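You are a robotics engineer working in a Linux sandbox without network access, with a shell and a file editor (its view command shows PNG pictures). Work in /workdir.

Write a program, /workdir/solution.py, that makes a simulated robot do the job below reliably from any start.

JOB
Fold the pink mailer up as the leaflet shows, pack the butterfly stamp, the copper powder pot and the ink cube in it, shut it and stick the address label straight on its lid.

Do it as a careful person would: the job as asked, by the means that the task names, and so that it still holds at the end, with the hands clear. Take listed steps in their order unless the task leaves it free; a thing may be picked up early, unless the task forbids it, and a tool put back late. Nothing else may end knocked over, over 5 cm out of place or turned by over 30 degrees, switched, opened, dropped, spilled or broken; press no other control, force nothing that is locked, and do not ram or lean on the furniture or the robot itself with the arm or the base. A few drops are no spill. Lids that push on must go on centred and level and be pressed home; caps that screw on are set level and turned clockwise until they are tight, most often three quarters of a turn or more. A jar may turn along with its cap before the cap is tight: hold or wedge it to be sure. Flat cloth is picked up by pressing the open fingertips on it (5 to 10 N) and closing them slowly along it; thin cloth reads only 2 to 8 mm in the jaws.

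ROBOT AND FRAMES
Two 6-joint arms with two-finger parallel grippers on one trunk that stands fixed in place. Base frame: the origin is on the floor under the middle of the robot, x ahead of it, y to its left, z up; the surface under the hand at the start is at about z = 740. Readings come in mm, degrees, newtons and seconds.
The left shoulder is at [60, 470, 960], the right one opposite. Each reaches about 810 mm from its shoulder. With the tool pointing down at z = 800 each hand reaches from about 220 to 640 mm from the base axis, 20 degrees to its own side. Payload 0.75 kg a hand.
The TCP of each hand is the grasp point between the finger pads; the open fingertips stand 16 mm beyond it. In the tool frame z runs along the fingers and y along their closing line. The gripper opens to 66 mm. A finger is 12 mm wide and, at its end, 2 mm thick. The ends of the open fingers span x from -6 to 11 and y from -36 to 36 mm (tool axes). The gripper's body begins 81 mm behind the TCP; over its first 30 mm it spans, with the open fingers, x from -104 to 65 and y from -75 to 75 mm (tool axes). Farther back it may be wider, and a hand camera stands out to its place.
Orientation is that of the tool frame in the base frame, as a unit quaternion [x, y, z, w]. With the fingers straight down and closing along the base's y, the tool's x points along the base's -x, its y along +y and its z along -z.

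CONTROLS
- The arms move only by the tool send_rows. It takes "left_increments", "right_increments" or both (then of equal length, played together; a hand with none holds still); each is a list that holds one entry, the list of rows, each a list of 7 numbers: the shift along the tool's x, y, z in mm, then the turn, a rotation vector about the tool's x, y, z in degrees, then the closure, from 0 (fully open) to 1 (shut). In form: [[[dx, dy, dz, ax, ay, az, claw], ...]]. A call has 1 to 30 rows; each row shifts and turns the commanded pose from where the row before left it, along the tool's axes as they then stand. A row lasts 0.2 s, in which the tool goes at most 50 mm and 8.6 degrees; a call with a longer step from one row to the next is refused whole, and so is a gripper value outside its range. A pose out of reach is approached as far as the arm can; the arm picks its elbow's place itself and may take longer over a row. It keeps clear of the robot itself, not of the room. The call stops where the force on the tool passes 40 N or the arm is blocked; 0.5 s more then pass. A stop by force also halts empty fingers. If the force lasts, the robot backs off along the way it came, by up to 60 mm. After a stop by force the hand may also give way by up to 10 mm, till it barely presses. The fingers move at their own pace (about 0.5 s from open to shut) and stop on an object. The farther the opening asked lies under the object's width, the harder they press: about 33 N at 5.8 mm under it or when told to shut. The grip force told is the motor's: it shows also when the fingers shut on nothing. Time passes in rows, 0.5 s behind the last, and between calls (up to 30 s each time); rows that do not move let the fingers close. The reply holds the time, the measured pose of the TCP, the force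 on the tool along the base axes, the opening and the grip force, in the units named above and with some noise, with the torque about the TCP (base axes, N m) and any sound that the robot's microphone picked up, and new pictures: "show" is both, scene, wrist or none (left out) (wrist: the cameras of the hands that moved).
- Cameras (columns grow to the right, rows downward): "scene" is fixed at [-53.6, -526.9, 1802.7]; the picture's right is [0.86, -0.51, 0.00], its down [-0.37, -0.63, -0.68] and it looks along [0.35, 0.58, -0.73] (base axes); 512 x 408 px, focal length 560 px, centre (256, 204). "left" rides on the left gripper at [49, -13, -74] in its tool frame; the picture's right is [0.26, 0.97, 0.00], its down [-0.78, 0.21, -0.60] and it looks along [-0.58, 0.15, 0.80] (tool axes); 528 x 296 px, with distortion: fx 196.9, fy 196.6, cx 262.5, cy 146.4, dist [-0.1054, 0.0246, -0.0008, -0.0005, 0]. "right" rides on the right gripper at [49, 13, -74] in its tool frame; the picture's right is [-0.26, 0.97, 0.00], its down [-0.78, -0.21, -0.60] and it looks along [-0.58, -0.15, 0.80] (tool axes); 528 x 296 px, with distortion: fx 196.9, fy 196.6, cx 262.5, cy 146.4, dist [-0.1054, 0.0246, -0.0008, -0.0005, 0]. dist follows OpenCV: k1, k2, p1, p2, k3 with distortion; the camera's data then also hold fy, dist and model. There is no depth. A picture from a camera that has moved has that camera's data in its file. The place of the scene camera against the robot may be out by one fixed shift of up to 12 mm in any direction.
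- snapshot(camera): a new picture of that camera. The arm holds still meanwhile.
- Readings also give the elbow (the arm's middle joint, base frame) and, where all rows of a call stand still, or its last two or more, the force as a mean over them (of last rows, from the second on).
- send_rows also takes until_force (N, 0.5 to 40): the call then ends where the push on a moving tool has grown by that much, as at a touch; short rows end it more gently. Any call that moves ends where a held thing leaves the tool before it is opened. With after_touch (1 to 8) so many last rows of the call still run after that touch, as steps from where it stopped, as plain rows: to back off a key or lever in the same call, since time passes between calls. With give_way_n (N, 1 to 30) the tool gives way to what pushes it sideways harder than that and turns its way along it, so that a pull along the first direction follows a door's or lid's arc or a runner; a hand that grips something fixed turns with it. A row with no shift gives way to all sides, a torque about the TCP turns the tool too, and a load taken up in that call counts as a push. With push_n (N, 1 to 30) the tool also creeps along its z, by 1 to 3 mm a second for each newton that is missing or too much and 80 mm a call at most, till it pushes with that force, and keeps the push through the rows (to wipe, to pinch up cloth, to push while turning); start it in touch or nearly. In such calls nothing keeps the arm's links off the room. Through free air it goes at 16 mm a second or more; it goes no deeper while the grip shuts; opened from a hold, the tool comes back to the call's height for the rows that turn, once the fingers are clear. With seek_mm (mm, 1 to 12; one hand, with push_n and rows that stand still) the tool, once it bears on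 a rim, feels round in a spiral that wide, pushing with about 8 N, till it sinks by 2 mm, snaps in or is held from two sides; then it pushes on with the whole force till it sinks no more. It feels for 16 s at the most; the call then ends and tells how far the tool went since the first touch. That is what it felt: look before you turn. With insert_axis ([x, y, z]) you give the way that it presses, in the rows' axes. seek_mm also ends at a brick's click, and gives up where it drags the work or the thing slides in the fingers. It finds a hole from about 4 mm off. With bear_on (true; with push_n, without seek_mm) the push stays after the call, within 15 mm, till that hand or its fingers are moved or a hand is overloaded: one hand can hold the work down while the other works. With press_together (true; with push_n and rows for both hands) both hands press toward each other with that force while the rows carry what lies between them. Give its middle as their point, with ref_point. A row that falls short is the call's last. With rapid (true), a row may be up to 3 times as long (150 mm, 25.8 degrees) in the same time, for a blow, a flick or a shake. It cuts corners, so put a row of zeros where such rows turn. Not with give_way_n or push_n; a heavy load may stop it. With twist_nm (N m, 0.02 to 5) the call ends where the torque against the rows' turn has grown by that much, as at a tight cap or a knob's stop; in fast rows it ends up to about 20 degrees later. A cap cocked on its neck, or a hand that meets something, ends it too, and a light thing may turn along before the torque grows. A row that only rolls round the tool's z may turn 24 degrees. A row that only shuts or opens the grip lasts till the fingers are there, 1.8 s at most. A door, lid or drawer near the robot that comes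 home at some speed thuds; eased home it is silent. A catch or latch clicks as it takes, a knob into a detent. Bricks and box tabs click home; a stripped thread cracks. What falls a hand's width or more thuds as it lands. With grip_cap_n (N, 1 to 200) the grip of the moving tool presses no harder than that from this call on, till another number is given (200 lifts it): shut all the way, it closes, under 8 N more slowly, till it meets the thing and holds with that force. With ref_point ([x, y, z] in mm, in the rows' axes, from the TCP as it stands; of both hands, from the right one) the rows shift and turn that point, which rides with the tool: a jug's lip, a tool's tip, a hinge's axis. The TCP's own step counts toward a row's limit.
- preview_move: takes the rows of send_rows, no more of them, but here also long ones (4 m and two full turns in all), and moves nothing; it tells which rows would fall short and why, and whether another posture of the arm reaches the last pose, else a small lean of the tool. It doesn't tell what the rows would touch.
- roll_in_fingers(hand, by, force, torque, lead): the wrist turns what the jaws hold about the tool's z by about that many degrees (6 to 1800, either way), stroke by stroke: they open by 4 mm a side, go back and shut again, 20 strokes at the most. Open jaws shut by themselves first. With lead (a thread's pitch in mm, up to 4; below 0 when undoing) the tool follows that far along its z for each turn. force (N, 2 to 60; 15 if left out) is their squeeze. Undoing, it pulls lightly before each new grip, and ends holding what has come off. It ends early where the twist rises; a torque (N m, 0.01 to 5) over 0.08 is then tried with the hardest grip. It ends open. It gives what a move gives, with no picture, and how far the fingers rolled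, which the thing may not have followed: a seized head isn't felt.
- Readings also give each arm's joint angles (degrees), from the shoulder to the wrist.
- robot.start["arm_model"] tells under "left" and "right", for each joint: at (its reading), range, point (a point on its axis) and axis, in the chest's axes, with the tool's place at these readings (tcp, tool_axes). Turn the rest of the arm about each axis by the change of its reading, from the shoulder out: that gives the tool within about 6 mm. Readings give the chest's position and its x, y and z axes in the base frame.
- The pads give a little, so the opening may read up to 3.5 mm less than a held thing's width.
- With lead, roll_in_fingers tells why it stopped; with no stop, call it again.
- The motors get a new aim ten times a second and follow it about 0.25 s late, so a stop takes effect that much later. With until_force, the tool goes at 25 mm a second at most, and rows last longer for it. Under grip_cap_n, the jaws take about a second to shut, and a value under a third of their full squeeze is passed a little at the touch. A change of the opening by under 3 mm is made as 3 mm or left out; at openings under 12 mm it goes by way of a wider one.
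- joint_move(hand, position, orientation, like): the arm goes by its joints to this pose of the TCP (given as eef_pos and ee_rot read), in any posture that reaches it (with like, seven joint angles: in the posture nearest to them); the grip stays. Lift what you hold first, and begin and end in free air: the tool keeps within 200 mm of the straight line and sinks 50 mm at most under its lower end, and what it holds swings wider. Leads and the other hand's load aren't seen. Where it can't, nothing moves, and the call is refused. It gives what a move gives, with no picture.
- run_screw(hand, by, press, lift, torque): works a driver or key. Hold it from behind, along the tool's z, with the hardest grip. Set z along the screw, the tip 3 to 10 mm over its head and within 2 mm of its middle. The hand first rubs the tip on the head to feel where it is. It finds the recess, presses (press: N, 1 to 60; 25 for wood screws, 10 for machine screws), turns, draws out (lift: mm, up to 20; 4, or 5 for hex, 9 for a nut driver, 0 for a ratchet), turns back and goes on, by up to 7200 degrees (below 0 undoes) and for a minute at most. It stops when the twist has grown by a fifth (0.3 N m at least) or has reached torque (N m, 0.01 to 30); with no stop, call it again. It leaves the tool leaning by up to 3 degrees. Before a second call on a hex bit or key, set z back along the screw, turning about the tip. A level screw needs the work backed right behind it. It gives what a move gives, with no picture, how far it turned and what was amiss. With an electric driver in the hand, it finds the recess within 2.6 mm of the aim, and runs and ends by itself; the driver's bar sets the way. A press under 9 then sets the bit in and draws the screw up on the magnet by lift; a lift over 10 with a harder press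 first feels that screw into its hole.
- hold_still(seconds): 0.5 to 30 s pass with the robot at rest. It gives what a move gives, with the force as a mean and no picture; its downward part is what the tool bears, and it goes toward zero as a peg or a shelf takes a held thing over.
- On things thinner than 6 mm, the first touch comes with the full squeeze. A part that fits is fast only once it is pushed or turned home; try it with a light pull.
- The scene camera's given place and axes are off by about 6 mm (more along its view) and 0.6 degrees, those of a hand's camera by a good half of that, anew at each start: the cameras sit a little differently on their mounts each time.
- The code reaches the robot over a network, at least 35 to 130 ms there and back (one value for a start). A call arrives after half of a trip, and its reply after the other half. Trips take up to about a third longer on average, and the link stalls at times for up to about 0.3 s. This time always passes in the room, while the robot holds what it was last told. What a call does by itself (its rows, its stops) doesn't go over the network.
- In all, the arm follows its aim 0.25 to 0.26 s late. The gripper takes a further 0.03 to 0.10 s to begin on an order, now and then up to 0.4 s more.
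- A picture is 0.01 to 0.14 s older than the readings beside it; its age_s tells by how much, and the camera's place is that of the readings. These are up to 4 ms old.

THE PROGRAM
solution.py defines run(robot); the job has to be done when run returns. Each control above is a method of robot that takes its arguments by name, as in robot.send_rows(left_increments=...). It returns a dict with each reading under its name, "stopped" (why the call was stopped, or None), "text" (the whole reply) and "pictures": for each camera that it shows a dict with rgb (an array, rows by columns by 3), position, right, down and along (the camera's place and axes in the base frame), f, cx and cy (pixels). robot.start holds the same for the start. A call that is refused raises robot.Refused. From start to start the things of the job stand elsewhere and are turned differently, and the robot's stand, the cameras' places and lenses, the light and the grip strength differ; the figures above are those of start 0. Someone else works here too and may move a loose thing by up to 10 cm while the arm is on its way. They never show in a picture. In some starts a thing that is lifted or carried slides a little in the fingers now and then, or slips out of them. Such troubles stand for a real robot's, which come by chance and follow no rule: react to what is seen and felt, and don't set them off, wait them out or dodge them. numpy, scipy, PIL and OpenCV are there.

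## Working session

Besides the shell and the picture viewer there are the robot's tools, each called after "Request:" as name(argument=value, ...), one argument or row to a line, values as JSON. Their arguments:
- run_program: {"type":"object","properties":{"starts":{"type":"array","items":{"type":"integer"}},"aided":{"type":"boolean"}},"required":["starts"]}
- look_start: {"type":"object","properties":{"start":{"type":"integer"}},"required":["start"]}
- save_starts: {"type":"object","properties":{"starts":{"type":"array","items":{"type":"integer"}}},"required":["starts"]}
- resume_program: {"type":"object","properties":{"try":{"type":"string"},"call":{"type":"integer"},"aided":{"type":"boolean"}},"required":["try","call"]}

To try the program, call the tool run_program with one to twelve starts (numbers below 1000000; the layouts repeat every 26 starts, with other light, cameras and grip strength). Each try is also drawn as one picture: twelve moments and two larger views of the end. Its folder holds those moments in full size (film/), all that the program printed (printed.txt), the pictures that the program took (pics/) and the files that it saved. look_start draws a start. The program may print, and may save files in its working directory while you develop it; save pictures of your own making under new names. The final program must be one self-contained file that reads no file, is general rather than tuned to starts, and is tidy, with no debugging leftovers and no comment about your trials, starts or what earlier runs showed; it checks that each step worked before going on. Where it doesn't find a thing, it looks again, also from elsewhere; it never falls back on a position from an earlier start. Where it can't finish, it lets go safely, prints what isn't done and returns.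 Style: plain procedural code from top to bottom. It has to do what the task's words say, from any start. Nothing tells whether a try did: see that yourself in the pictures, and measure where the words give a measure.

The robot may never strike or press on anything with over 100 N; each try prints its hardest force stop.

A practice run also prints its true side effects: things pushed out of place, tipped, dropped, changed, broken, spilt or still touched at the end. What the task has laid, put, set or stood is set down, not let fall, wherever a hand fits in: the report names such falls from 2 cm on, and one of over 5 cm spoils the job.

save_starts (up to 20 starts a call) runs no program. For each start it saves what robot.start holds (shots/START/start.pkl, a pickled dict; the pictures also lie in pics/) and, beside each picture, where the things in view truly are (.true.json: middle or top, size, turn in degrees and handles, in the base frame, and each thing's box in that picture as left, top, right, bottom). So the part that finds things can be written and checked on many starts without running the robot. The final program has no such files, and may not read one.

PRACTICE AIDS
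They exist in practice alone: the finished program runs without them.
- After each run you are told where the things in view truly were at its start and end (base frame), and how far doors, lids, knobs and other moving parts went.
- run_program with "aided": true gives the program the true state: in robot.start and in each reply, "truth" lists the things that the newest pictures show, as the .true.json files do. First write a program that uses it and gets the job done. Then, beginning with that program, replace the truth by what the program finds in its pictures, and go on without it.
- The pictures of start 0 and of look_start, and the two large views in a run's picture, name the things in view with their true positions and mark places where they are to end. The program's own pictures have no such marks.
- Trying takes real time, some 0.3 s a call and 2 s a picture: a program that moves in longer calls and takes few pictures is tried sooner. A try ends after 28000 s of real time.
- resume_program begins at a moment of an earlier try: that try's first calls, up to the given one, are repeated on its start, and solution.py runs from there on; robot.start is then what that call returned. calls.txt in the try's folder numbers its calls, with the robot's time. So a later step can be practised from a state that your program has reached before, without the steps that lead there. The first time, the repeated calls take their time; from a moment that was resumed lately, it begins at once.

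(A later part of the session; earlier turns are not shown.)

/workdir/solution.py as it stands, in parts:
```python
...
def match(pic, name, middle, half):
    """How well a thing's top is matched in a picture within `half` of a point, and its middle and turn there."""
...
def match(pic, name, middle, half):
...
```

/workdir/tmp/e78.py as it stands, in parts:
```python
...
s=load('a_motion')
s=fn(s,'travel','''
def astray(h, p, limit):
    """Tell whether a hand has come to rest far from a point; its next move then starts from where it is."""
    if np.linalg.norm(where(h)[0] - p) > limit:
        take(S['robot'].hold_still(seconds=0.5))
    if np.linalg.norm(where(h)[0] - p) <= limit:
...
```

```bash
cd /workdir && cat src/dev.py; cat tmp/ed.py; ls runs | tail -20
```

```text
# ================================================================ development hooks
import pickle, sys, os, time
np.set_printoptions(precision=1, suppress=True, linewidth=200)
CK, UPTO, USE = None, None, set()
NAMES = {'front wall': 'front', 'back wall': 'back', 'tuck flap': 'tuck', 'lid': 'lid'}
for _h in HANDS:
    NAMES.update({_h + ' outer wall': _h + ' outer', _h + ' wall top': _h + ' top', _h + ' inner wall': _h + ' inner', _h + ' lid wing': _h + ' wing',
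                  _h + ' front ear': _h + ' front ear', _h + ' back ear': _h + ' back ear'})
def short(n):
    for a, b in {'left ': 'L', 'right ': 'R', 'front ear': 'fe', 'back ear': 'be', 'front': 'F', 'back': 'B', 'outer': 'out', 'inner': 'in', 'base': 'T'}.items():
        n = n.replace(a, b)
    return n
def note(*a):
    if 'MOCK' not in globals():
        with open('notes.txt', 'a') as f:
            print('%4d' % S['robot'].n, *a, file=f)
def dump(name, rec):
    if 'MOCK' not in globals():
        with open(name, 'ab') as f:
            pickle.dump(rec, f)
def local_tip(h, point=TIP):
    return ((where(h, point)[0] - at(0, 0, 0)) @ Rz(S['place'][2])).round(1)
def callers():
    f, names = sys._getframe(1), []
    while f:
        names.append('%s:%d' % (f.f_code.co_name, f.f_lineno) if f.f_back and f.f_back.f_code.co_name == 'counted' else f.f_code.co_name); f = f.f_back
    return '<'.join(n for n in names[:names.index('counted')] if n not in ('take', 'play', 'send', 'g', 'check', 'send_rows', '<dictcomp>')) if 'counted' in names else ''
class Counter:
    def __init__(s, robot, n=0):
        s.robot, s.n, s.start, s.Refused, s.truth = robot, n, robot.start, robot.Refused, {}
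    def __getattr__(s, k):
        f = getattr(s.robot, k)
        def g(*a, **kw):
            s.n += 1
            r = f(*a, **kw)
            if k == 'snapshot':
                s.truth = {t['name']: t for t in r.get('truth', [])}
            return r
        return g
_take = take
def take(reply):
    _take(reply)
    if 'cmd' in S['left'] and 'MOCK' not in globals():
        extra = [x for x in reply.get('text', '').split('\n') if not re.match(r'(left|right)[_ ]|t:|chest|truth|stops so far', x) and 'picture' not in x]
        if extra:
            note('TEXT', str(extra)[:200])
        rec = dict(n=S['robot'].n, t=reply['t'], by=callers())
        for h in HANDS:
            a = S[h]
            Y = Rz(S['place'][2]) if 'place' in S else np.eye(3)
            rec[h] = dict(q=a['q'].copy(), aim=a['aim'].copy(), press=a['press'], F=np.array(reply[h + '_wrist_force']) @ Y, w=a['width'],
                          off=(where(h)[0] - aimed(h)[0]) @ Y, tip=local_tip(h) if 'place' in S else where(h)[0])
        dump('log.pkl', rec)
    return reply
_view, PICS = view, []
def view(h):
    pic = _view(h)
    pic['truth'], pic['n'] = S['robot'].truth, S['robot'].n
    pic['others'] = {k: (S[k]['q'].copy(), S[k]['width']) for k in HANDS}
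    PICS.append(pic)
    return pic
def gauge(p, yaw):
    """Truth frame -> calibrated frame."""
    a, b = S.get('gauge', (np.zeros(3), np.zeros(3)))
    d = Rz(b[2] - a[2]) @ [p[0] - a[0], p[1] - a[1], 0]
    return np.array([b[0] + d[0], b[1] + d[1], p[2]]), yaw + b[2] - a[2]
def true_state(T):
    fold = {NAMES[n[12:]]: t['now'] for n, t in T.items() if n[12:] in NAMES and 'now' in t}
    t = T.get('pink mailer')
    if t is None:
        return None, fold
    yaws = [t['yaw']]
    for n, k in (('right outer wall', 90), ('left outer wall', -90), ('front wall', 180), ('back wall', 0)):
        w = T.get('pink mailer ' + n)
        if w:
            a = np.degrees(np.arctan2(w['axis'][1], w['axis'][0])) + k
            yaws.append(t['yaw'] + (a - t['yaw'] + 90) % 180 - 90)
    yaw = np.mean(yaws)
    fold['base'] = t['tilt']
    p, yaw = gauge(np.array(t['centre']) - 51.5 * (1 - cos(t['tilt'])) * heading(yaw + 90), yaw)
    return np.r_[p[:2], yaw], fold
def scene_truth():
    S['robot'].snapshot(camera='scene')
    return S['robot'].truth
def describe(place, fold):
    return '%s %s' % (np.round(place), ' '.join('%s=%.0f' % (short(n), a) for n, a in fold.items() if abs(a) > 1.5))
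def packed_pic(pic):
    return dict({k: v for k, v in pic.items() if k not in ('rgb', 'rays')}, png=cv2.imencode('.png', pic['rgb'])[1])
def context():
    return dict(n=S['robot'].n, by=callers(), arms={h: {k: v for k, v in S[h].items()} for h in HANDS}, gauge=S.get('gauge'), place=np.copy(S.get('place')), fold=dict(S['fold']), seen=dict(S['seen']))
REAL = {k: globals().get(k) for k in ('locate', 'spot', 'match', 'find_blank', 'calibrate', 'confirmed')}
LAST = {}
def confirmed(views, x):
    LAST['hit'] = REAL['confirmed'](views, x)
    return LAST['hit']
def locate(hands):
    if 'MOCK' in globals():
        S['fold']['back'] = max(S['fold']['back'], 36 * (S['fold']['back'] > 31))
        return True
    PICS.clear()
    ctx, before = context(), S['place'].copy()
    ok = REAL['locate'](hands)
    pics = list(PICS)
    T = {}
    for p in pics:
        T.update(p['truth'])
    if T and any(n not in true_state(T)[1] for n in ['base'] + S['creases']):
        T = dict(scene_truth(), **T)
    place, fold = true_state(T)
    dump('data.pkl', dict(ctx, kind='locate', creases=tuple(S['creases']), latched=list(S['latched']), pics=[packed_pic(p) for p in pics], T=T))
    err = (S['place'] - place) if place is not None else None
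    note(describe(S['place'], fold or S['fold']), '| moved', (S['place'] - before).round(), 'err', err if err is None else np.r_[err[:2].round(), wrap(err[2])],
         *['%s~%.0f' % (short(n), S['fold'][n]) for n in S['creases'] if n not in fold or abs(fold[n] - S['fold'][n]) > 5],
         '' if LAST['hit'] > 0.8 else 'HIT %.2f' % LAST['hit'], '|', callers().split('<')[-1])
    return ok
def probe(tag):
    if 'MOCK' in globals() or 'gauge' not in S:
        return
    T = scene_truth()
    place, fold = true_state(T)
    note('  probe %-7s' % tag, describe(place - S['place'] if place is not None else 0, fold), '|',
         *['%s off %s w%.1f' % (h[0], ((where(h)[0] - aimed(h)[0]) @ Rz(S['place'][2])).round(), S[h]['width']) for h in HANDS], 'CLICK' * S['clicked'])
def true_thing(T, name):
    t = T[name]
    return gauge(np.array(t['centre']) + [0, 0, t['size'][2] / 2], t['yaw'])
def match(pic, name, middle, half):
    if 'MOCK' in globals():
        return (1 * (half > 20),) + S['seen'].get(name, true_thing(S['first'], name))
    out = REAL['match'](pic, name, middle, half)
    dump('data.pkl', dict(context(), kind='match', name=name, middle=middle, half=half, out=out, pics=[packed_pic(pic)], T=pic['truth']))
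    text = ''
    if name in pic['truth']:
        top, yaw = true_thing(pic['truth'], name)
        text = 'err %s %.0f tilt %.0f' % ((out[1] - top).round(), 0 if name == POT else wrap(out[2] - yaw), pic['truth'][name]['tilt'])
    note('match', name.split()[-1], half, '%.2f' % out[0], out[1].round(), '%.0f' % out[2], text, 'in box', ((out[1] - at(0, 0)) @ Rz(S['place'][2])).round(), '%.1f' % wrap(out[2] - S['place'][2]))
    return out
def find_blank():
    T = {t['name']: t for t in S['robot'].start.get('truth', [])}
    S.pop('gauge', None)
    if 'MOCK' in globals():
        S['first'], S['place'] = T, true_state(T)[0]
        return True
    PICS.clear()
    ok = REAL['find_blank']()
    for p in PICS:
        T.update(p['truth'])
    dump('data.pkl', dict(context(), kind='overview', pics=[packed_pic(p) for p in PICS], T=T))
    S['first'] = T
    note('blank', S['place'], 'true', true_state(T)[0], 'hit %.2f' % LAST['hit'])
    return ok
def calibrate(pics):
    if 'MOCK' in globals():
        return True
    T = pics[-1]['truth'] if 'pink mailer' in pics[-1]['truth'] else S['first']
    dump('data.pkl', dict(context(), kind='survey', pics=[packed_pic(p) for p in pics], T=T))
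    true = true_state(T)[0]
    ok = REAL['calibrate'](pics)
    if true is not None:
        S['gauge'] = true, S['place'].copy()
    note('gauge', None if true is None else S['place'] - true, 'chi', S.get('chi'), ok)
    return ok
_attempt = attempt
def run(robot):
    first, t0 = 0, time.time()
    if CK:
        import base64
        d = pickle.loads(base64.b64decode(CK))
        S.clear(); S.update(packed=[], goals={n: i['goal'] for n, i in ITEMS.items()}); S.update(d['S']); first = d['k'] + 1
        S['robot'] = Counter(robot, d['n'])
    else:
        setup(Counter(robot))
    for k, (what, tries, S['creases'], act, *args) in list(enumerate(steps()))[first:]:
        count = [0]
        def counted(*a):
            count[0] += 1
            return act(*a)
        note('== %d %s' % (k, what))
        try:
            attempt(what, counted, *args, tries=tries)
        except Failed as e:
            print('FAILED step %d %s at call %d: %s' % (k, e, S['robot'].n, describe(S.get('place', 0), S['fold'])))
            return
        if count[0] > 1 + (act in (turn_blank, fold_back_wall)):
            print('step %d (%s) took %d tries' % (k, what, count[0]))
        if 'MOCK' not in globals():
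            keep = {a: v for a, v in S.items() if a not in ('robot', 'reply')}
            pickle.dump(dict(S=keep, k=k, n=S['robot'].n), open('ck_%02d.pkl' % k, 'wb'))
        if k == UPTO:
            break
    print('ended after step %d, call %d, %.0f s real' % (k, S['robot'].n, time.time() - t0))
import re
def load(n): return open('/workdir/src/%s.py'%n).read()
def save(n,s): open('/workdir/src/%s.py'%n,'w').write(s)
def rep(s,a,b):
    assert s.count(a)==1,(s.count(a),a); return s.replace(a,b)
def fn(s,name,new):
    """replace a top-level function"""
    m=re.search(r'^def %s\(.*?(?=^\S|\Z)'%name,s[:],re.S|re.M) 
    i=s.index('def %s('%name) if s.startswith('def %s('%name) else s.index('\ndef %s('%name)+1
    m=re.compile(r'^\S',re.M).search(s,s.index('\n',i)+1); j=m.start() if m else len(s)
    return s[:i]+(new.strip('\n')+'\n\n\n' if new.strip() else '')+s[j:]
076_start17
076_start18
076_start21
076_start24
076_start25
076_start4
077_start27
077_start28
077_start33
077_start34
077_start36
077_start39
078_start31
078_start40
078_start41
078_start42
078_start46
078_start48
078_start49
079_start49
```

```bash
cd /workdir && cp -r src tmp/src_079 && cat > mkfinal.py <<'EOF'
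import re
parts = [open('/workdir/src/%s.py' % n).read().strip('\n') for n in ('a_motion', 'b_vision', 'c_job')]
text = '\n\n\n'.join(parts) + '\n'
text = ''.join(l for l in text.splitlines(True) if not re.match(r"\s*(probe\(|S\['chi'\] =)", l))
open('/workdir/solution.py', 'w').write(text)
compile(text, 'solution.py', 'exec')
print(len(text.splitlines()), 'lines; longest', max(map(len, text.splitlines())))
EOF
python3 mkfinal.py; awk 'length>120{c++} END{print c}' solution.py; grep -n "probe\|chi'" solution.py; which black yapf autopep8 ruff; python3 -c "import black" ; cat dev/mock.py | head -80
```

```text
1978 lines; longest 162
68
"""Kinematic stand-in: python3 dev/mock.py START...; checks reach and clearances only."""
import sys, pickle, json, glob, numpy as np, os, cv2
from scipy.spatial.transform import Rotation
src=''.join(open('/workdir/src/%s.py'%n).read() for n in ('a_motion','b_vision','c_job','dev'))
V=int(os.environ.get('V',0))
def one(sn):
    start=pickle.load(open(f'/workdir/shots/{sn}/start.pkl','rb'))
    T={}
    for f in glob.glob(f'/workdir/shots/{sn}/pics/*.true.json'):
        for t in json.load(open(f))['things']: T[t['name']]=t
    start['truth']=list(T.values())
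    G={'__name__':'sol'}; exec(compile(src,'solution.py','exec'),G); S=G['S']
    GRID={}
    for n,(_,_,_,o) in G['PANELS'].items():
        o=np.array(o,np.float32); g=[(u,v,0) for u in np.arange(o[:,0].min(),o[:,0].max(),9) for v in np.arange(o[:,1].min(),o[:,1].max(),9) if cv2.pointPolygonTest(o,(float(u),float(v)),False)>0]
        GRID[n]=np.array(g+[(*p,0) for p in G['edge_points'](np.vstack([o,o[:1]]),6)[0]])
    out=[]; seenbad={}
    class R:
        Refused=RuntimeError
        def __init__(s): s.start=start; s.r=dict(start,text='t: 0 click'); s.n=0; s.pics=0
        def send_rows(s,**k):
            s.n+=1; r=dict(s.r)
            for h in ('left','right'):
                rows=k.get(h+'_increments')
                if not rows: continue
                assert len(rows[0])<=30
                for w in rows[0]: assert np.linalg.norm(w[:3])<=50 and np.linalg.norm(w[3:6])<=8.6 and 0<=w[6]<=1
                arm=S[h]; q=arm['aim']; p,Rm=G['fk'](arm,q)[:2]
                r[h+'_eef_pos']=list(p); r[h+'_ee_rot']=list(Rotation.from_matrix(Rm).as_quat()); r[h+'_joint angles']=list(np.insert(np.degrees(q),2,0))
                by=G['callers'](); w=66*(1-rows[0][-1][6]); n=len(rows[0])
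                if w<0.1 and ('pinch' in by or 'fold_wing' in by or 0<s.r[h+'_gripper_width']==2.5): w=2.5+3*('fold_wing' in by)
                if w<0.1 and ('roll_side' in by or 'latch' in by): w=8.4
                if w<0.1 and ('pick_up' in by and by.startswith('grip') or S['carrying'] and h=='left'): w=40
                r[h+'_gripper_width']=w
            r['t']+=0.2*n+0.5; s.r=r; return r
        def snapshot(s,camera): s.pics+=1; return dict(s.r,pictures=start['pictures'])
    play=G['play']
    def checked(paths,free=False,**kw):
        for h,path in paths.items():
            o=G['other'](h); worst={}
            po,Ro=G['fk'](S[o],S[o]['aim'])[:2]; Bo=G['hand_balls'](o,S[o]['opening']); Po=po+Bo[:,:3]@Ro.T
            frames=G['panel_frames'](S['fold'],S['place']) if 'place' in S and V>1 else {}; keep=[2,3]+list(range(6,18))
            by=G['callers']().replace('checked<','')
            last=S[h]['aim']
            for i,(q,w,_) in enumerate(path):
                if len(paths)>1: po,Ro=G['fk'](S[o],paths[o][i][0])[:2]; Po=po+Bo[:,:3]@Ro.T
                p,Rm=G['fk'](S[h],q)[:2]
                B=G['hand_balls'](h,w); P=p+B[:,:3]@Rm.T
                d={'stand':(np.hypot(np.maximum(P[:,0]-180,0),np.maximum(P[:,2]-833,0))-B[:,3]).min()-6,'table':(P[8:,2]-740-B[8:,3]).min(),
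                   'jump':25-np.degrees(np.abs(q-last).max()),'q6':175-abs(np.degrees(q[5]))}
                last=q
                d['other']=(np.linalg.norm(P[:,None]-Po,axis=2)-B[:,3:]-Bo[:,3]).min()
                if 'far' in S: d['leaflet']=(S['far']+15-(P[:,0]+B[:,3]-0.6*(P[:,2]-740)))[np.abs(P[:,1]-T['pink mailer']['centre'][1])<230].min(initial=99)
                for n in S['seen']:
                    if not(('pack' in by or 'clear_space' in by) and n==cur[0] or 'label' in by and n=='address label'): d[n.split()[-1]]=(G['gap'](P,[n])-B[:,3]).min()
                for n,(Q,t) in frames.items():
                    if n!='base': d[n]=(np.linalg.norm((GRID[n]@Q.T+t)[:,None]-P[keep],axis=2)-B[keep,3]).min()+3
                for k,v in d.items(): worst[k]=min(worst.get(k,99),v)
            if V and worst['jump']<3: print(by,np.degrees([S[h]['aim']]+[x[0] for x in path])[:,3:].round().tolist())
            for k,v in worst.items():
                if v<(0 if k=='other' else 3) and not (k=='stamp' and v>-1):
                    kk=(by.split('<')[-1] if V else by.split('<')[-1].split(':')[0],h[0],k); seenbad[kk]=min(seenbad.get(kk,99),round(v))
        return play(paths,free,**kw)
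    G['play']=checked
    cur=[None]; pick=G['pick_up']
    def pick_up(name):
        cur[0]=name
        if 'clear_space' in G['callers'](): out.append('MOVE '+name.split()[-1])
        return pick(name)
    G['pick_up']=pick_up
    ds=G['descend']
    def descend(h,goal,height=110.0):
        if G['callers']().startswith('descend<cross'):
            out.append('%s%d/%d'%('c' if S['carrying'] else 'e',height,sys._getframe(1).f_locals['risk'](height)-0.5*height))
        return ds(h,goal,height)
    G['descend']=descend
    mr=G['make_room']
    def make_room(h,stage):
        mr(h,stage); (V or G['best_place'](stage)[1]<5) and out.append('%s(%d,%d|%d)'%(G['short'](stage).replace('left','L').replace('right','R'),*S['place'][:2],G['best_place'](stage)[1]))
    G['make_room']=make_roomwhich: no black in (/usr/local/sbin:/usr/local/bin:/usr/sbin:/usr/bin:/sbin:/bin)
which: no yapf in (/usr/local/sbin:/usr/local/bin:/usr/sbin:/usr/bin:/sbin:/bin)
which: no autopep8 in (/usr/local/sbin:/usr/local/bin:/usr/sbin:/usr/bin:/sbin:/bin)
which: no ruff in (/usr/local/sbin:/usr/local/bin:/usr/sbin:/usr/bin:/sbin:/bin)
Traceback (most recent call last):
  File "<string>", line 1, in <module>
    import black
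ModuleNotFoundError: No module named 'black'
```

Request:
run_program(
  starts=[1000,1001],
)

```text
start 1000: the program ran to its end; ended at 1382 s after 630 calls; force stops 0; side effects: none; picture: runs/080_start1000/film.png
truly, at the start (base frame, mm): pink mailer middle [393.0, -30.0, 741.0], turned -83.0 degrees; butterfly stamp middle [516.0, 293.0, 752.0], turned -97.0 degrees; pink mailer inside top [397.0, -29.0, 743.0], turned -83.0 degrees; copper powder pot middle [411.0, 291.0, 758.0], turned -75.0 degrees; ink cube middle [626.0, 372.0, 750.0], turned 13.0 degrees; address label middle [594.0, -343.0, 815.0], turned -129.0 degrees; pink mailer front wall middle [316.0, -40.0, 741.0], turned to 0.0 degrees (shut 90.0, open 0.0); pink mailer left inner wall middle [370.0, 143.0, 741.0], turned to -0.0 degrees (shut 90.0, open 0.0); pink mailer right front ear middle [331.0, -146.0, 741.0], turned to -0.0 degrees (shut 90.0, open 0.0); pink mailer left wall top middle [374.0, 114.0, 741.0], turned to -0.0 degrees (shut 90.0, open 0.0); pink mailer left front ear middle [303.0, 67.0, 741.0], turned to -0.0 degrees (shut 90.0, open 0.0); pink mailer left back ear middle [455.0, 87.0, 741.0], turned to 0.0 degrees (shut 90.0, open 0.0); pink mailer left outer wall middle [378.0, 85.0, 741.0], turned to -0.0 degrees (shut 90.0, open 0.0); pink mailer right outer wall middle [408.0, -144.0, 741.0], turned to -0.0 degrees (shut 90.0, open 0.0); pink mailer left lid wing middle [534.0, 86.0, 741.0], turned to 0.0 degrees (shut 90.0, open 0.0); pink mailer right wall top middle [411.0, -173.0, 741.0], turned to -0.0 degrees (shut 90.0, open 0.0)
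truly, at the end (base frame, mm): address label middle [406.0, -14.0, 794.0], turned -91.0 degrees; pink mailer left wall top middle [406.0, 94.0, 795.0], turned to 87.8 degrees (shut 90.0, open 0.0); pink mailer right wall top middle [404.0, -77.0, 795.0], turned to 84.4 degrees (shut 90.0, open 0.0); pink mailer left outer wall middle [406.0, 97.0, 768.0], turned to 89.5 degrees (shut 90.0, open 0.0); label feeder middle [624.0, -367.0, 777.0], turned -129.0 degrees; pink mailer left inner wall middle [406.0, 90.0, 769.0], turned to 91.4 degrees (shut 90.0, open 0.0); pink mailer right outer wall middle [404.0, -80.0, 768.0], turned to 89.5 degrees (shut 90.0, open 0.0); pink mailer left lid wing middle [406.0, 84.0, 773.0], turned to 93.3 degrees (shut 90.0, open 0.0); pink mailer right inner wall middle [404.0, -73.0, 769.0], turned to 94.8 degrees (shut 90.0, open 0.0); pink mailer lid middle [405.0, 8.0, 792.0], turned to 91.5 degrees (shut 90.0, open 0.0); pink mailer front wall middle [353.0, 9.0, 768.0], turned to 89.3 degrees (shut 90.0, open 0.0)
truly, parts that move: pink mailer front wall turns from 90 (shut) to 0 (open) degrees: 0 at the start, 0 to 151.6 on the way, 89.3 at the end; pink mailer left inner wall turns from 90 (shut) to 0 (open) degrees: -0 at the start, -0 to 106.5 on the way, 91.4 at the end; pink mailer right front ear turns from 90 (shut) to 0 (open) degrees: -0 at the start, -50.5 to 166.6 on the way, 89.4 at the end; pink mailer left wall top turns from 90 (shut) to 0 (open) degrees: -0 at the start, -0 to 99.3 on the way, 87.8 at the end; pink mailer left front ear turns from 90 (shut) to 0 (open) degrees: -0 at the start, -50.5 to 165.9 on the way, 89.4 at the end; pink mailer left back ear turns from 90 (shut) to 0 (open) degrees: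 0 at the start, 0 to 172 on the way, 89.4 at the end; pink mailer left outer wall turns from 90 (shut) to 0 (open) degrees: -0 at the start, -0 to 90.5 on the way, 89.5 at the end; pink mailer right outer wall turns from 90 (shut) to 0 (open) degrees: -0 at the start, -0 to 90.5 on the way, 89.5 at the end

start 1001: the program ran to its end; ended at 1415 s after 624 calls; force stops 0; side effects: none; picture: runs/080_start1001/film.png
truly, at the start (base frame, mm): pink mailer middle [365.0, 93.0, 741.0], turned -110.0 degrees; butterfly stamp middle [443.0, 388.0, 752.0], turned -125.0 degrees; pink mailer inside top [368.0, 92.0, 743.0], turned -110.0 degrees; copper powder pot middle [535.0, 223.0, 758.0], turned 39.0 degrees; ink cube middle [344.0, 403.0, 750.0], turned -111.0 degrees; address label middle [472.0, -217.0, 815.0], turned -102.0 degrees; pink mailer right wall top middle [316.0, -43.0, 741.0], turned to -0.0 degrees (shut 90.0, open 0.0); pink mailer right outer wall middle [326.0, -15.0, 741.0], turned to -0.0 degrees (shut 90.0, open 0.0); pink mailer right inner wall middle [306.0, -71.0, 741.0], turned to -0.0 degrees (shut 90.0, open 0.0); pink mailer right back ear middle [401.0, -34.0, 741.0], turned to 0.0 degrees (shut 90.0, open 0.0); pink mailer right front ear middle [256.0, 18.0, 741.0], turned to -0.0 degrees (shut 90.0, open 0.0); pink mailer right lid wing middle [478.0, -50.0, 741.0], turned to 0.0 degrees (shut 90.0, open 0.0); pink mailer back wall middle [438.0, 67.0, 741.0], turned to -0.0 degrees (shut 90.0, open 0.0); pink mailer front wall middle [291.0, 119.0, 741.0], turned to 0.0 degrees (shut 90.0, open 0.0); pink mailer lid middle [510.0, 41.0, 741.0], turned to -0.0 degrees (shut 90.0, open 0.0); pink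 mailer left inner wall middle [423.0, 257.0, 741.0], turned to -0.0 degrees (shut 90.0, open 0.0)
truly, at the end (base frame, mm): address label middle [407.0, -16.0, 794.0], turned -92.0 degrees; label feeder middle [510.0, -224.0, 777.0], turned -102.0 degrees; pink mailer left wall top middle [407.0, 93.0, 794.0], turned to 94.9 degrees (shut 90.0, open 0.0); pink mailer left outer wall middle [407.0, 96.0, 768.0], turned to 89.5 degrees (shut 90.0, open 0.0); pink mailer right wall top middle [403.0, -78.0, 795.0], turned to 85.7 degrees (shut 90.0, open 0.0); pink mailer left lid wing middle [407.0, 83.0, 773.0], turned to 93.5 degrees (shut 90.0, open 0.0); pink mailer right outer wall middle [403.0, -81.0, 768.0], turned to 89.5 degrees (shut 90.0, open 0.0); pink mailer right inner wall middle [403.0, -74.0, 769.0], turned to 93.5 degrees (shut 90.0, open 0.0); pink mailer lid middle [406.0, 8.0, 792.0], turned to 91.5 degrees (shut 90.0, open 0.0); pink mailer front wall middle [353.0, 9.0, 768.0], turned to 89.3 degrees (shut 90.0, open 0.0)
truly, parts that move: pink mailer right wall top turns from 90 (shut) to 0 (open) degrees: -0 at the start, -0 to 98.9 on the way, 85.7 at the end; pink mailer right outer wall turns from 90 (shut) to 0 (open) degrees: -0 at the start, -0 to 90.6 on the way, 89.5 at the end; pink mailer right inner wall turns from 90 (shut) to 0 (open) degrees: -0 at the start, -0 to 105.6 on the way, 93.5 at the end; pink mailer right back ear turns from 90 (shut) to 0 (open) degrees: 0 at the start, 0 to 172 on the way, 89.4 at the end; pink mailer right front ear turns from 90 (shut) to 0 (open) degrees: -0 at the start, -73.7 to 172 on the way, 89.4 at the end; pink mailer right lid wing turns from 90 (shut) to 0 (open) degrees: 0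 at the start, -2 to 172 on the way, 94.4 at the end; pink mailer back wall turns from 90 (shut) to 0 (open) degrees: -0 at the start, -0 to 91.3 on the way, 91.2 at the end; pink mailer front wall turns from 90 (shut) to 0 (open) degrees: 0 at the start, 0 to 159.9 on the way, 89.3 at the end
```

```bash
cd /workdir && ls runs | tail -3 && cat runs/080_start1000/printed.txt runs/080_start1001/printed.txt; ls runs/080_start1000 runs/080_start1000/film; wc -l solution.py; cp solution.py tmp/solution_080.py
```

```text
079_start49
080_start1000
080_start1001
runs/080_start1000:
calls.txt
film
film.png
pics
printed.txt
solution.py

runs/080_start1000/film:
00_0s.png
01_44s.png
02_94s.png
03_168s.png
04_234s.png
05_334s.png
06_457s.png
07_631s.png
08_825s.png
09_1019s.png
10_1192s.png
11_1382s.png
1978 solution.py
```

View /workdir/runs/080_start1000/film.png

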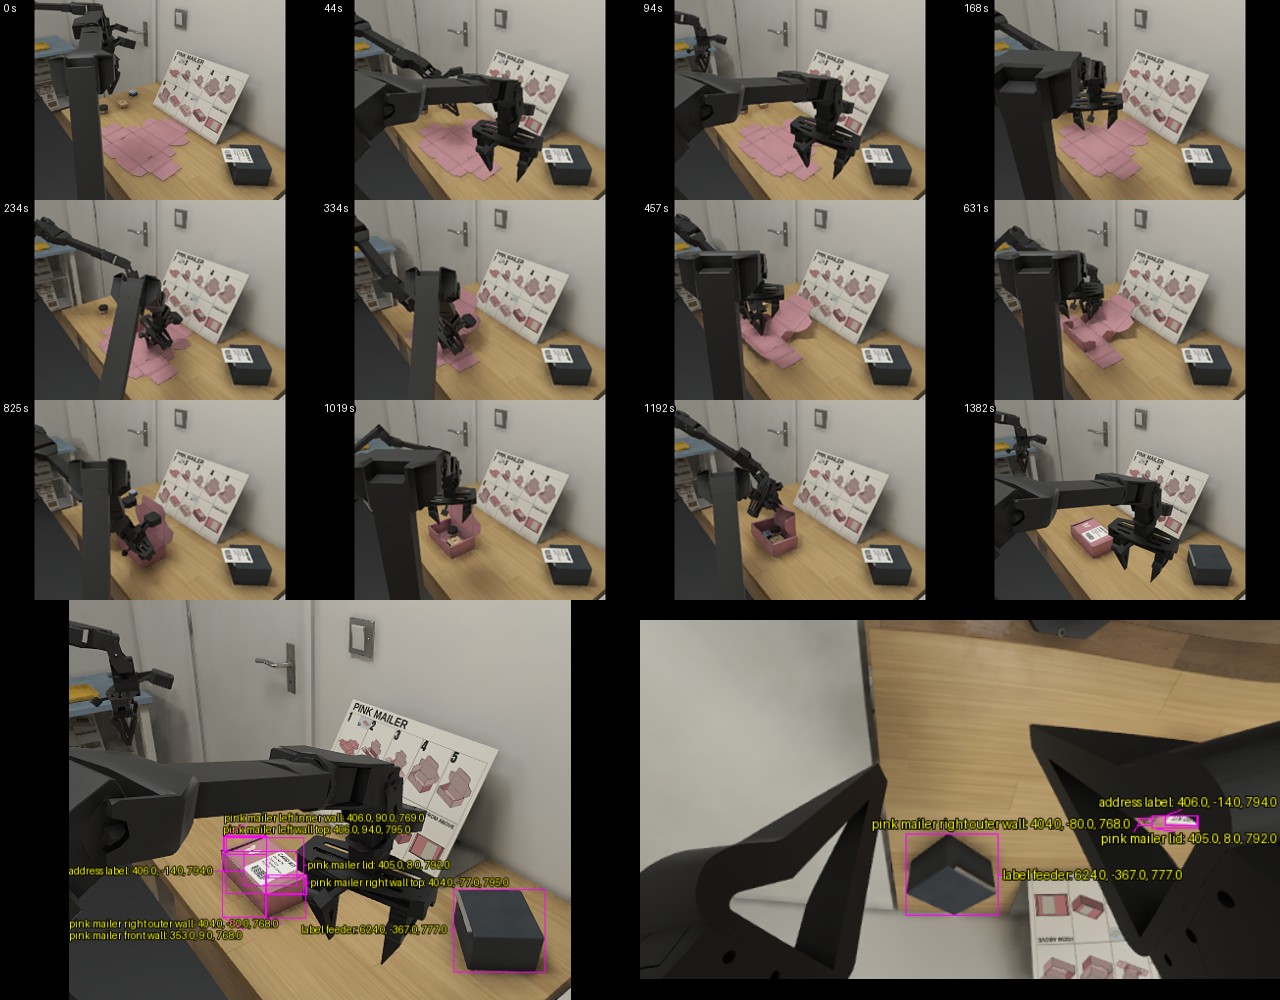

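View /workdir/runs/080_start1001/film.png

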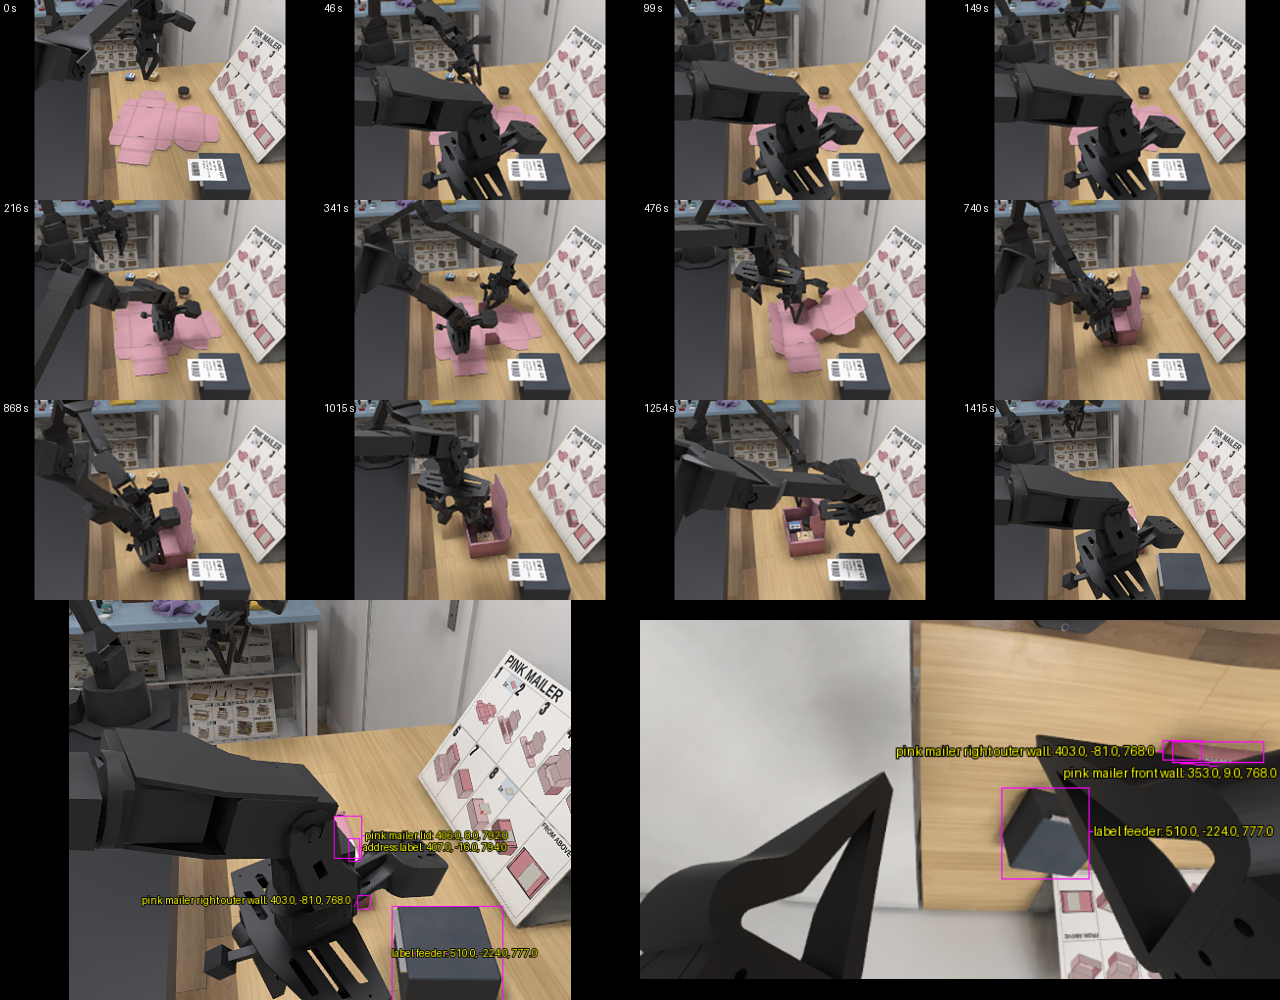

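```bash
cd /workdir && ls *.png tmp/*leaf* 2>/dev/null | head -20; ls runs/080_start1000/pics | wc -l; ls runs/080_start1000/pics | tail -12; awk 'length>120{print FILENAME": "FNR": "length}' src/a_motion.py src/b_vision.py src/c_job.py | wc -l; df -h /workdir | tail -1
```

```text
m.png
tmp/leaf.png
194
644_right.json
644_right.png
645_left.json
645_left.png
646_right.json
646_right.png
650_right.json
650_right.png
658_right.json
658_right.png
686_right.json
686_right.png
69
/dev/vda        252G  6.6G   75G   9% /
```

View /workdir/tmp/leaf.png

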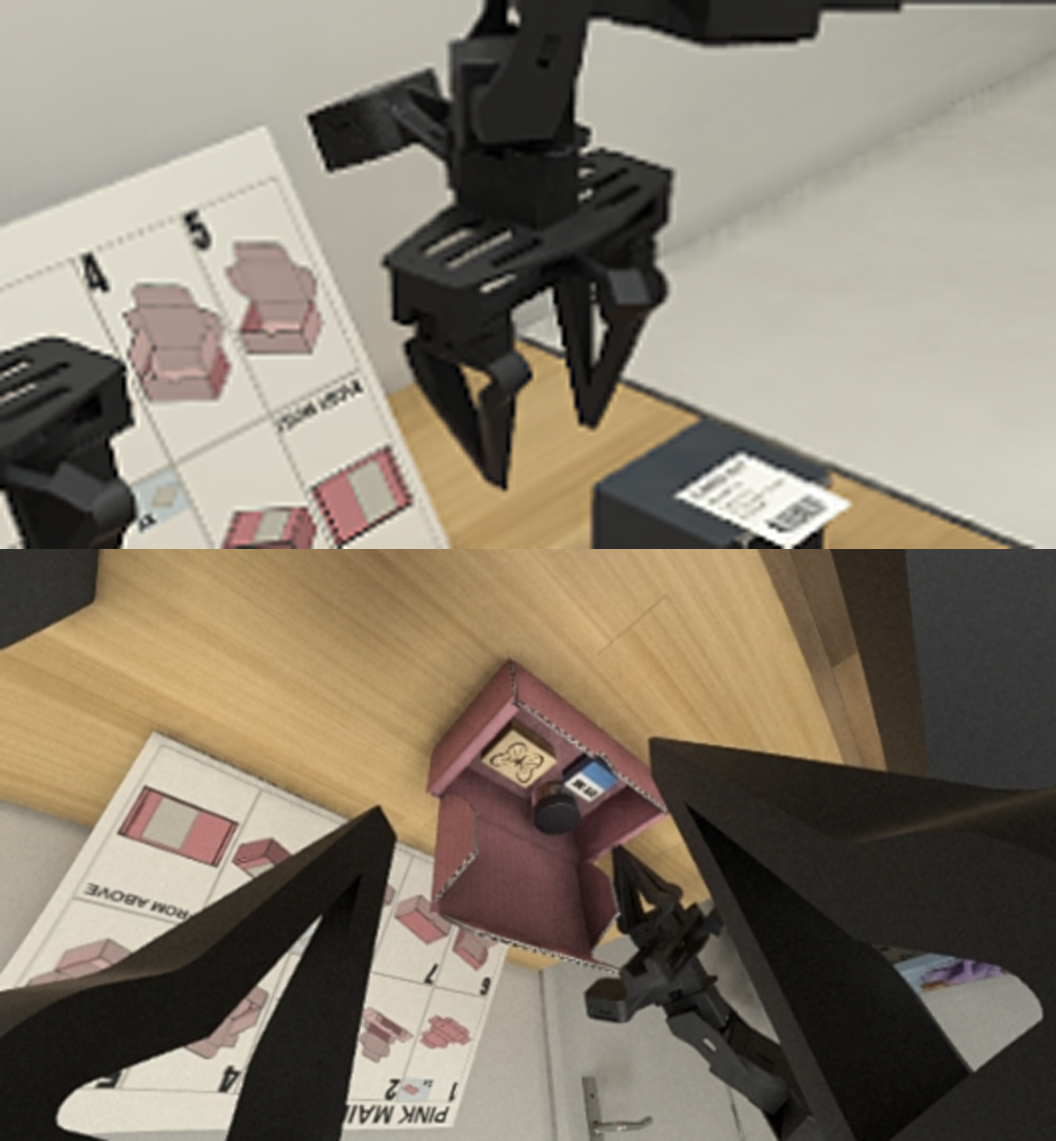

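View /workdir/runs/080_start1000/pics/686_right.png

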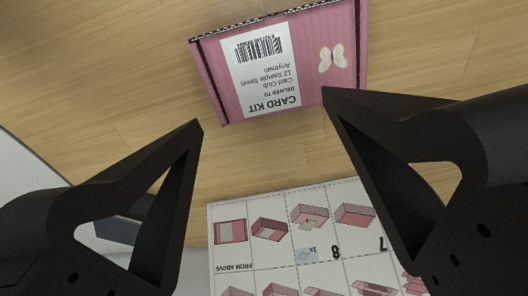

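View /workdir/start0/pics/000_scene.png

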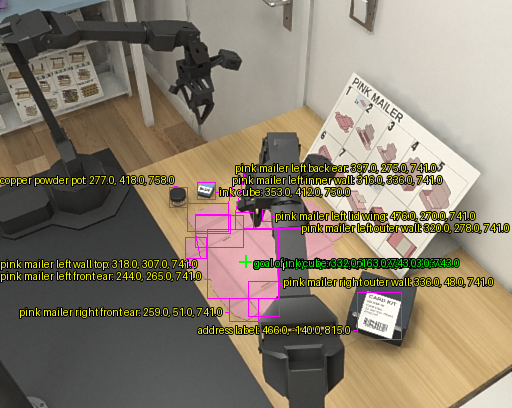

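```bash
cd /workdir && for f in a_motion c_job; do awk -v f=$f 'length>120 && !/probe\(/{print f":"FNR": "$0}' src/$f.py; done
```

```text
a_motion:176:     S.update(robot=robot, place=np.array([370.0, 0, -90]), fold=dict.fromkeys(PANELS, 0.0), creases=[], latched=[], heel=0,
a_motion:177:              clicked=False, seen={}, carrying=None, packed=[], goals={name: item['goal'] for name, item in ITEMS.items()})
c_job:94:     return np.array([52.4 - 100.1 * sin(lid) - depth * sin(a) + 1.4 * cos(a), 54.5 + 100.1 * cos(lid) + depth * cos(a) + 1.4 * sin(a)])
c_job:98:     return key(at(0, *on_lid(lid, 86)), sideways('right', np.interp(lid, (0, 60), (35, 15)), np.interp(lid, (0, 70), (0, 28)), 0), 0)
c_job:105:     return key(at(0, v, z + 1.5), sideways('right', 15, np.degrees(np.arctan2(d[1], d[0])), 0), np.linalg.norm(d), press)
c_job:110:     size, height, pitch = ITEMS[name]['size'], ITEMS[name]['grip'], np.interp(S['goals'][name][1], (-22, 2, 22), (10, 16, 30))
c_job:122:     return key(at(LABEL_U, 46.5 - radius * cos(angle) - back, 55.5 + radius * sin(angle)), R, width, finger=1 if width else 0)
c_job:146:         return [('left', ear_key(82, 'low ear', 0)), ('left', ear_key(18, 'low ear', 33)), ('right', under_key(-106, 10, 26)),
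c_job:151:         return [(h, key(at(SIDE[h] * 108, -100, 16), sweep_key(h, 0)[1], 0)), (h, sweep_key(h, 90)), (h, sweep_key(h, 162)),
c_job:155:         hold = [('left', ear_key(a, 'high ear', 33)) for a in (35, 95)] + [('left', front_key(90, 36))] if h == 'right' else [('right', wall_key('right', 0))]
c_job:156:         work = [side_key(h, u, z, tilt, 66, 1) for u, z, tilt in ((208, 14, 30), (155, 68, 30), (133, 79, 25), (110, 82, 20), (91, 80, 15))]
c_job:161:             + [('left', key(at(-86, 5, 56), sideways('left', 35), 0))] + [('right', k) for k in lid]), {'back': 90, 'left outer': 90, 'right outer': 90}
c_job:182:     """For each shift of a key, the least that is left of the arm's reach, the wrist's bend and the gaps to stand and things."""
c_job:251:     goal, (p, R) = in_reach(h, key(at(0, 0, height) - [80, SIDE[h] * 150, 0], hand_axes(SIDE[h] * 60, 15), 66)), aimed(h)
c_job:304:         first = max((pitched(R, -a) for a in range(0, 31, 5)), key=lambda Q: min(hand_room(h, key(at(u, v), Q, 0), [])[0], 1))
c_job:429:     """Of some azimuths, the one from which the left hand best takes or sets down a thing at that place, and its merit."""
c_job:449:         way = route(h, tips_at(arm, in_reach(h, over(here, height))[0], arm['aim'] + arm['zero']), in_reach(h, over(goal, height)))
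c_job:476:         azimuth, merit = best_azimuth(name, np.r_[top[:2], TABLE], np.arange(-180, 180, 10) if name == POT else yaw + np.arange(4) * 90)
c_job:550:         foot = np.r_[spots[np.argmax(np.minimum(room, 25) - 0.02 * np.linalg.norm(spots - S['seen'][name][0][:2], axis=1))], TABLE]
c_job:570:     if abs(whole) > 40 or min(hand_room(h, k, S['seen'])[0] for h, k in drag_keys(at(0, 0)[:2], first, reach).items()) < 3:
c_job:587:     rows = [drag_keys(middle, first, reach, z, press) for z, press in ((9, 0), (6, 0), (CARD, 0), (CARD, 4), (CARD, 7), (CARD, 10))]
c_job:600:     """Lift a back ear by the friction of a finger on its edge and fold it flat over, so that it springs back to upright."""
c_job:614:     glide(h, [ear(a, 48.4, 4 * inward - min(14, 48.4 * sin(a) - 6) * UP, 8, 66 - 36 * (a - 25) / 65) for a in np.linspace(25, 90, 9)]
c_job:651:     keys = [key(front_arc(22, a, min(42, 28 + a / 5)) + 2 * UP, lean(105 + a / 4, 38 - a / 8, -90), 66 - a / 3, finger=1)
c_job:667:           + [key(front_arc(28, a, 44, ahead) + 2 * UP, R, 0, press) for a, ahead, press in ((100, -4, 0), (113, 0, 0), (132, 10, 4))])
c_job:710:     return S['fold']['front'] > 77 and abs(wrap(S['place'][2] + 90)) < 4 and np.linalg.norm(best_place('right side')[0]) < 20
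c_job:714:     """Have the other hand hold the mailer while this one works on its side: by the back ear, or by the finished side."""
c_job:766:         return side_key(h, 88.2 + radius * cos(angle), 1.4 + radius * sin(angle), np.interp(angle, (45, 88), (30, 15)), 66, 1)
c_job:788:     glide(h, [about_top(90, 43), about_top(55, 42)] + [side_key(h, u, z, 15, 50, 1) for u, z in ((90, 92), (135, 90), (150, 120))], 8)
c_job:818:         glide(h, [side_key(h, 88.2 + 76 * cos(a), 1.4 + 76 * sin(a), 15, min(a - 40, 50)) for a in np.linspace(55, 108, 6)]
c_job:833:         glide(h, [side_key(h, u, z + tilt / 4, tilt, width) for u, tilt, width in ((62, 0, 29), (71, 0.8 * rock, 17), (78, rock, 6), (80, 0, 0))], 2, 2)
c_job:863:     lock(dict.fromkeys(side_creases(h), 90) | {'base': 0, 'front': 88.5, 'back': 88.5, h + ' front ear': 88, h + ' back ear': 88})
c_job:893:         room = np.minimum(room, np.maximum(du - half - 8 * (dv < 14), dv - half))  # the fingers stand on either side in u
c_job:926:     """Have a hand hold the upright lid: the left one from over its unfolded wing, the right one by the folded tuck flap."""
c_job:1011:     glide(h, [on_flap(48, 55, (0, -2)), on_flap(55, 64, (1, -3)), on_flap(56, 80, (4, -3)), on_both(55, 98, 32, (7, -2)),
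c_job:1039:     room = {tilt: hand_room(h, label_key(-62, -12, 40, tilt), [], np.outer(range(0, 91, 15), UP)).min() for tilt in range(30, 55, 3)}
c_job:1068:         glide(o, [key(aimed(o)[0], R), key(aimed(o)[0] + 10 * UP, R), key(p + 10 * UP, R), key(p, R), key(p, R, 0, 5)], 4)
c_job:1079:     """What has to be done, in order: its name, how often to try, the creases that it moves, the function and its arguments."""
c_job:1080:     todo = [('find the blank', 4, [], survey), ('find the things to pack', 2, [], search, *ITEMS), ('find the label', 2, [], search, LABEL),
c_job:1086:     todo += [('fold the %s front ear' % h, 3, ['back', 'front', h + ' front ear'], fold_front_ear, h) for h in HANDS[::-1]]
c_job:1090:         todo += [('crease the %s side' % h, 3, creases, crease_side, h), ('roll the %s side over' % h, 4, creases, roll_side, h),
```

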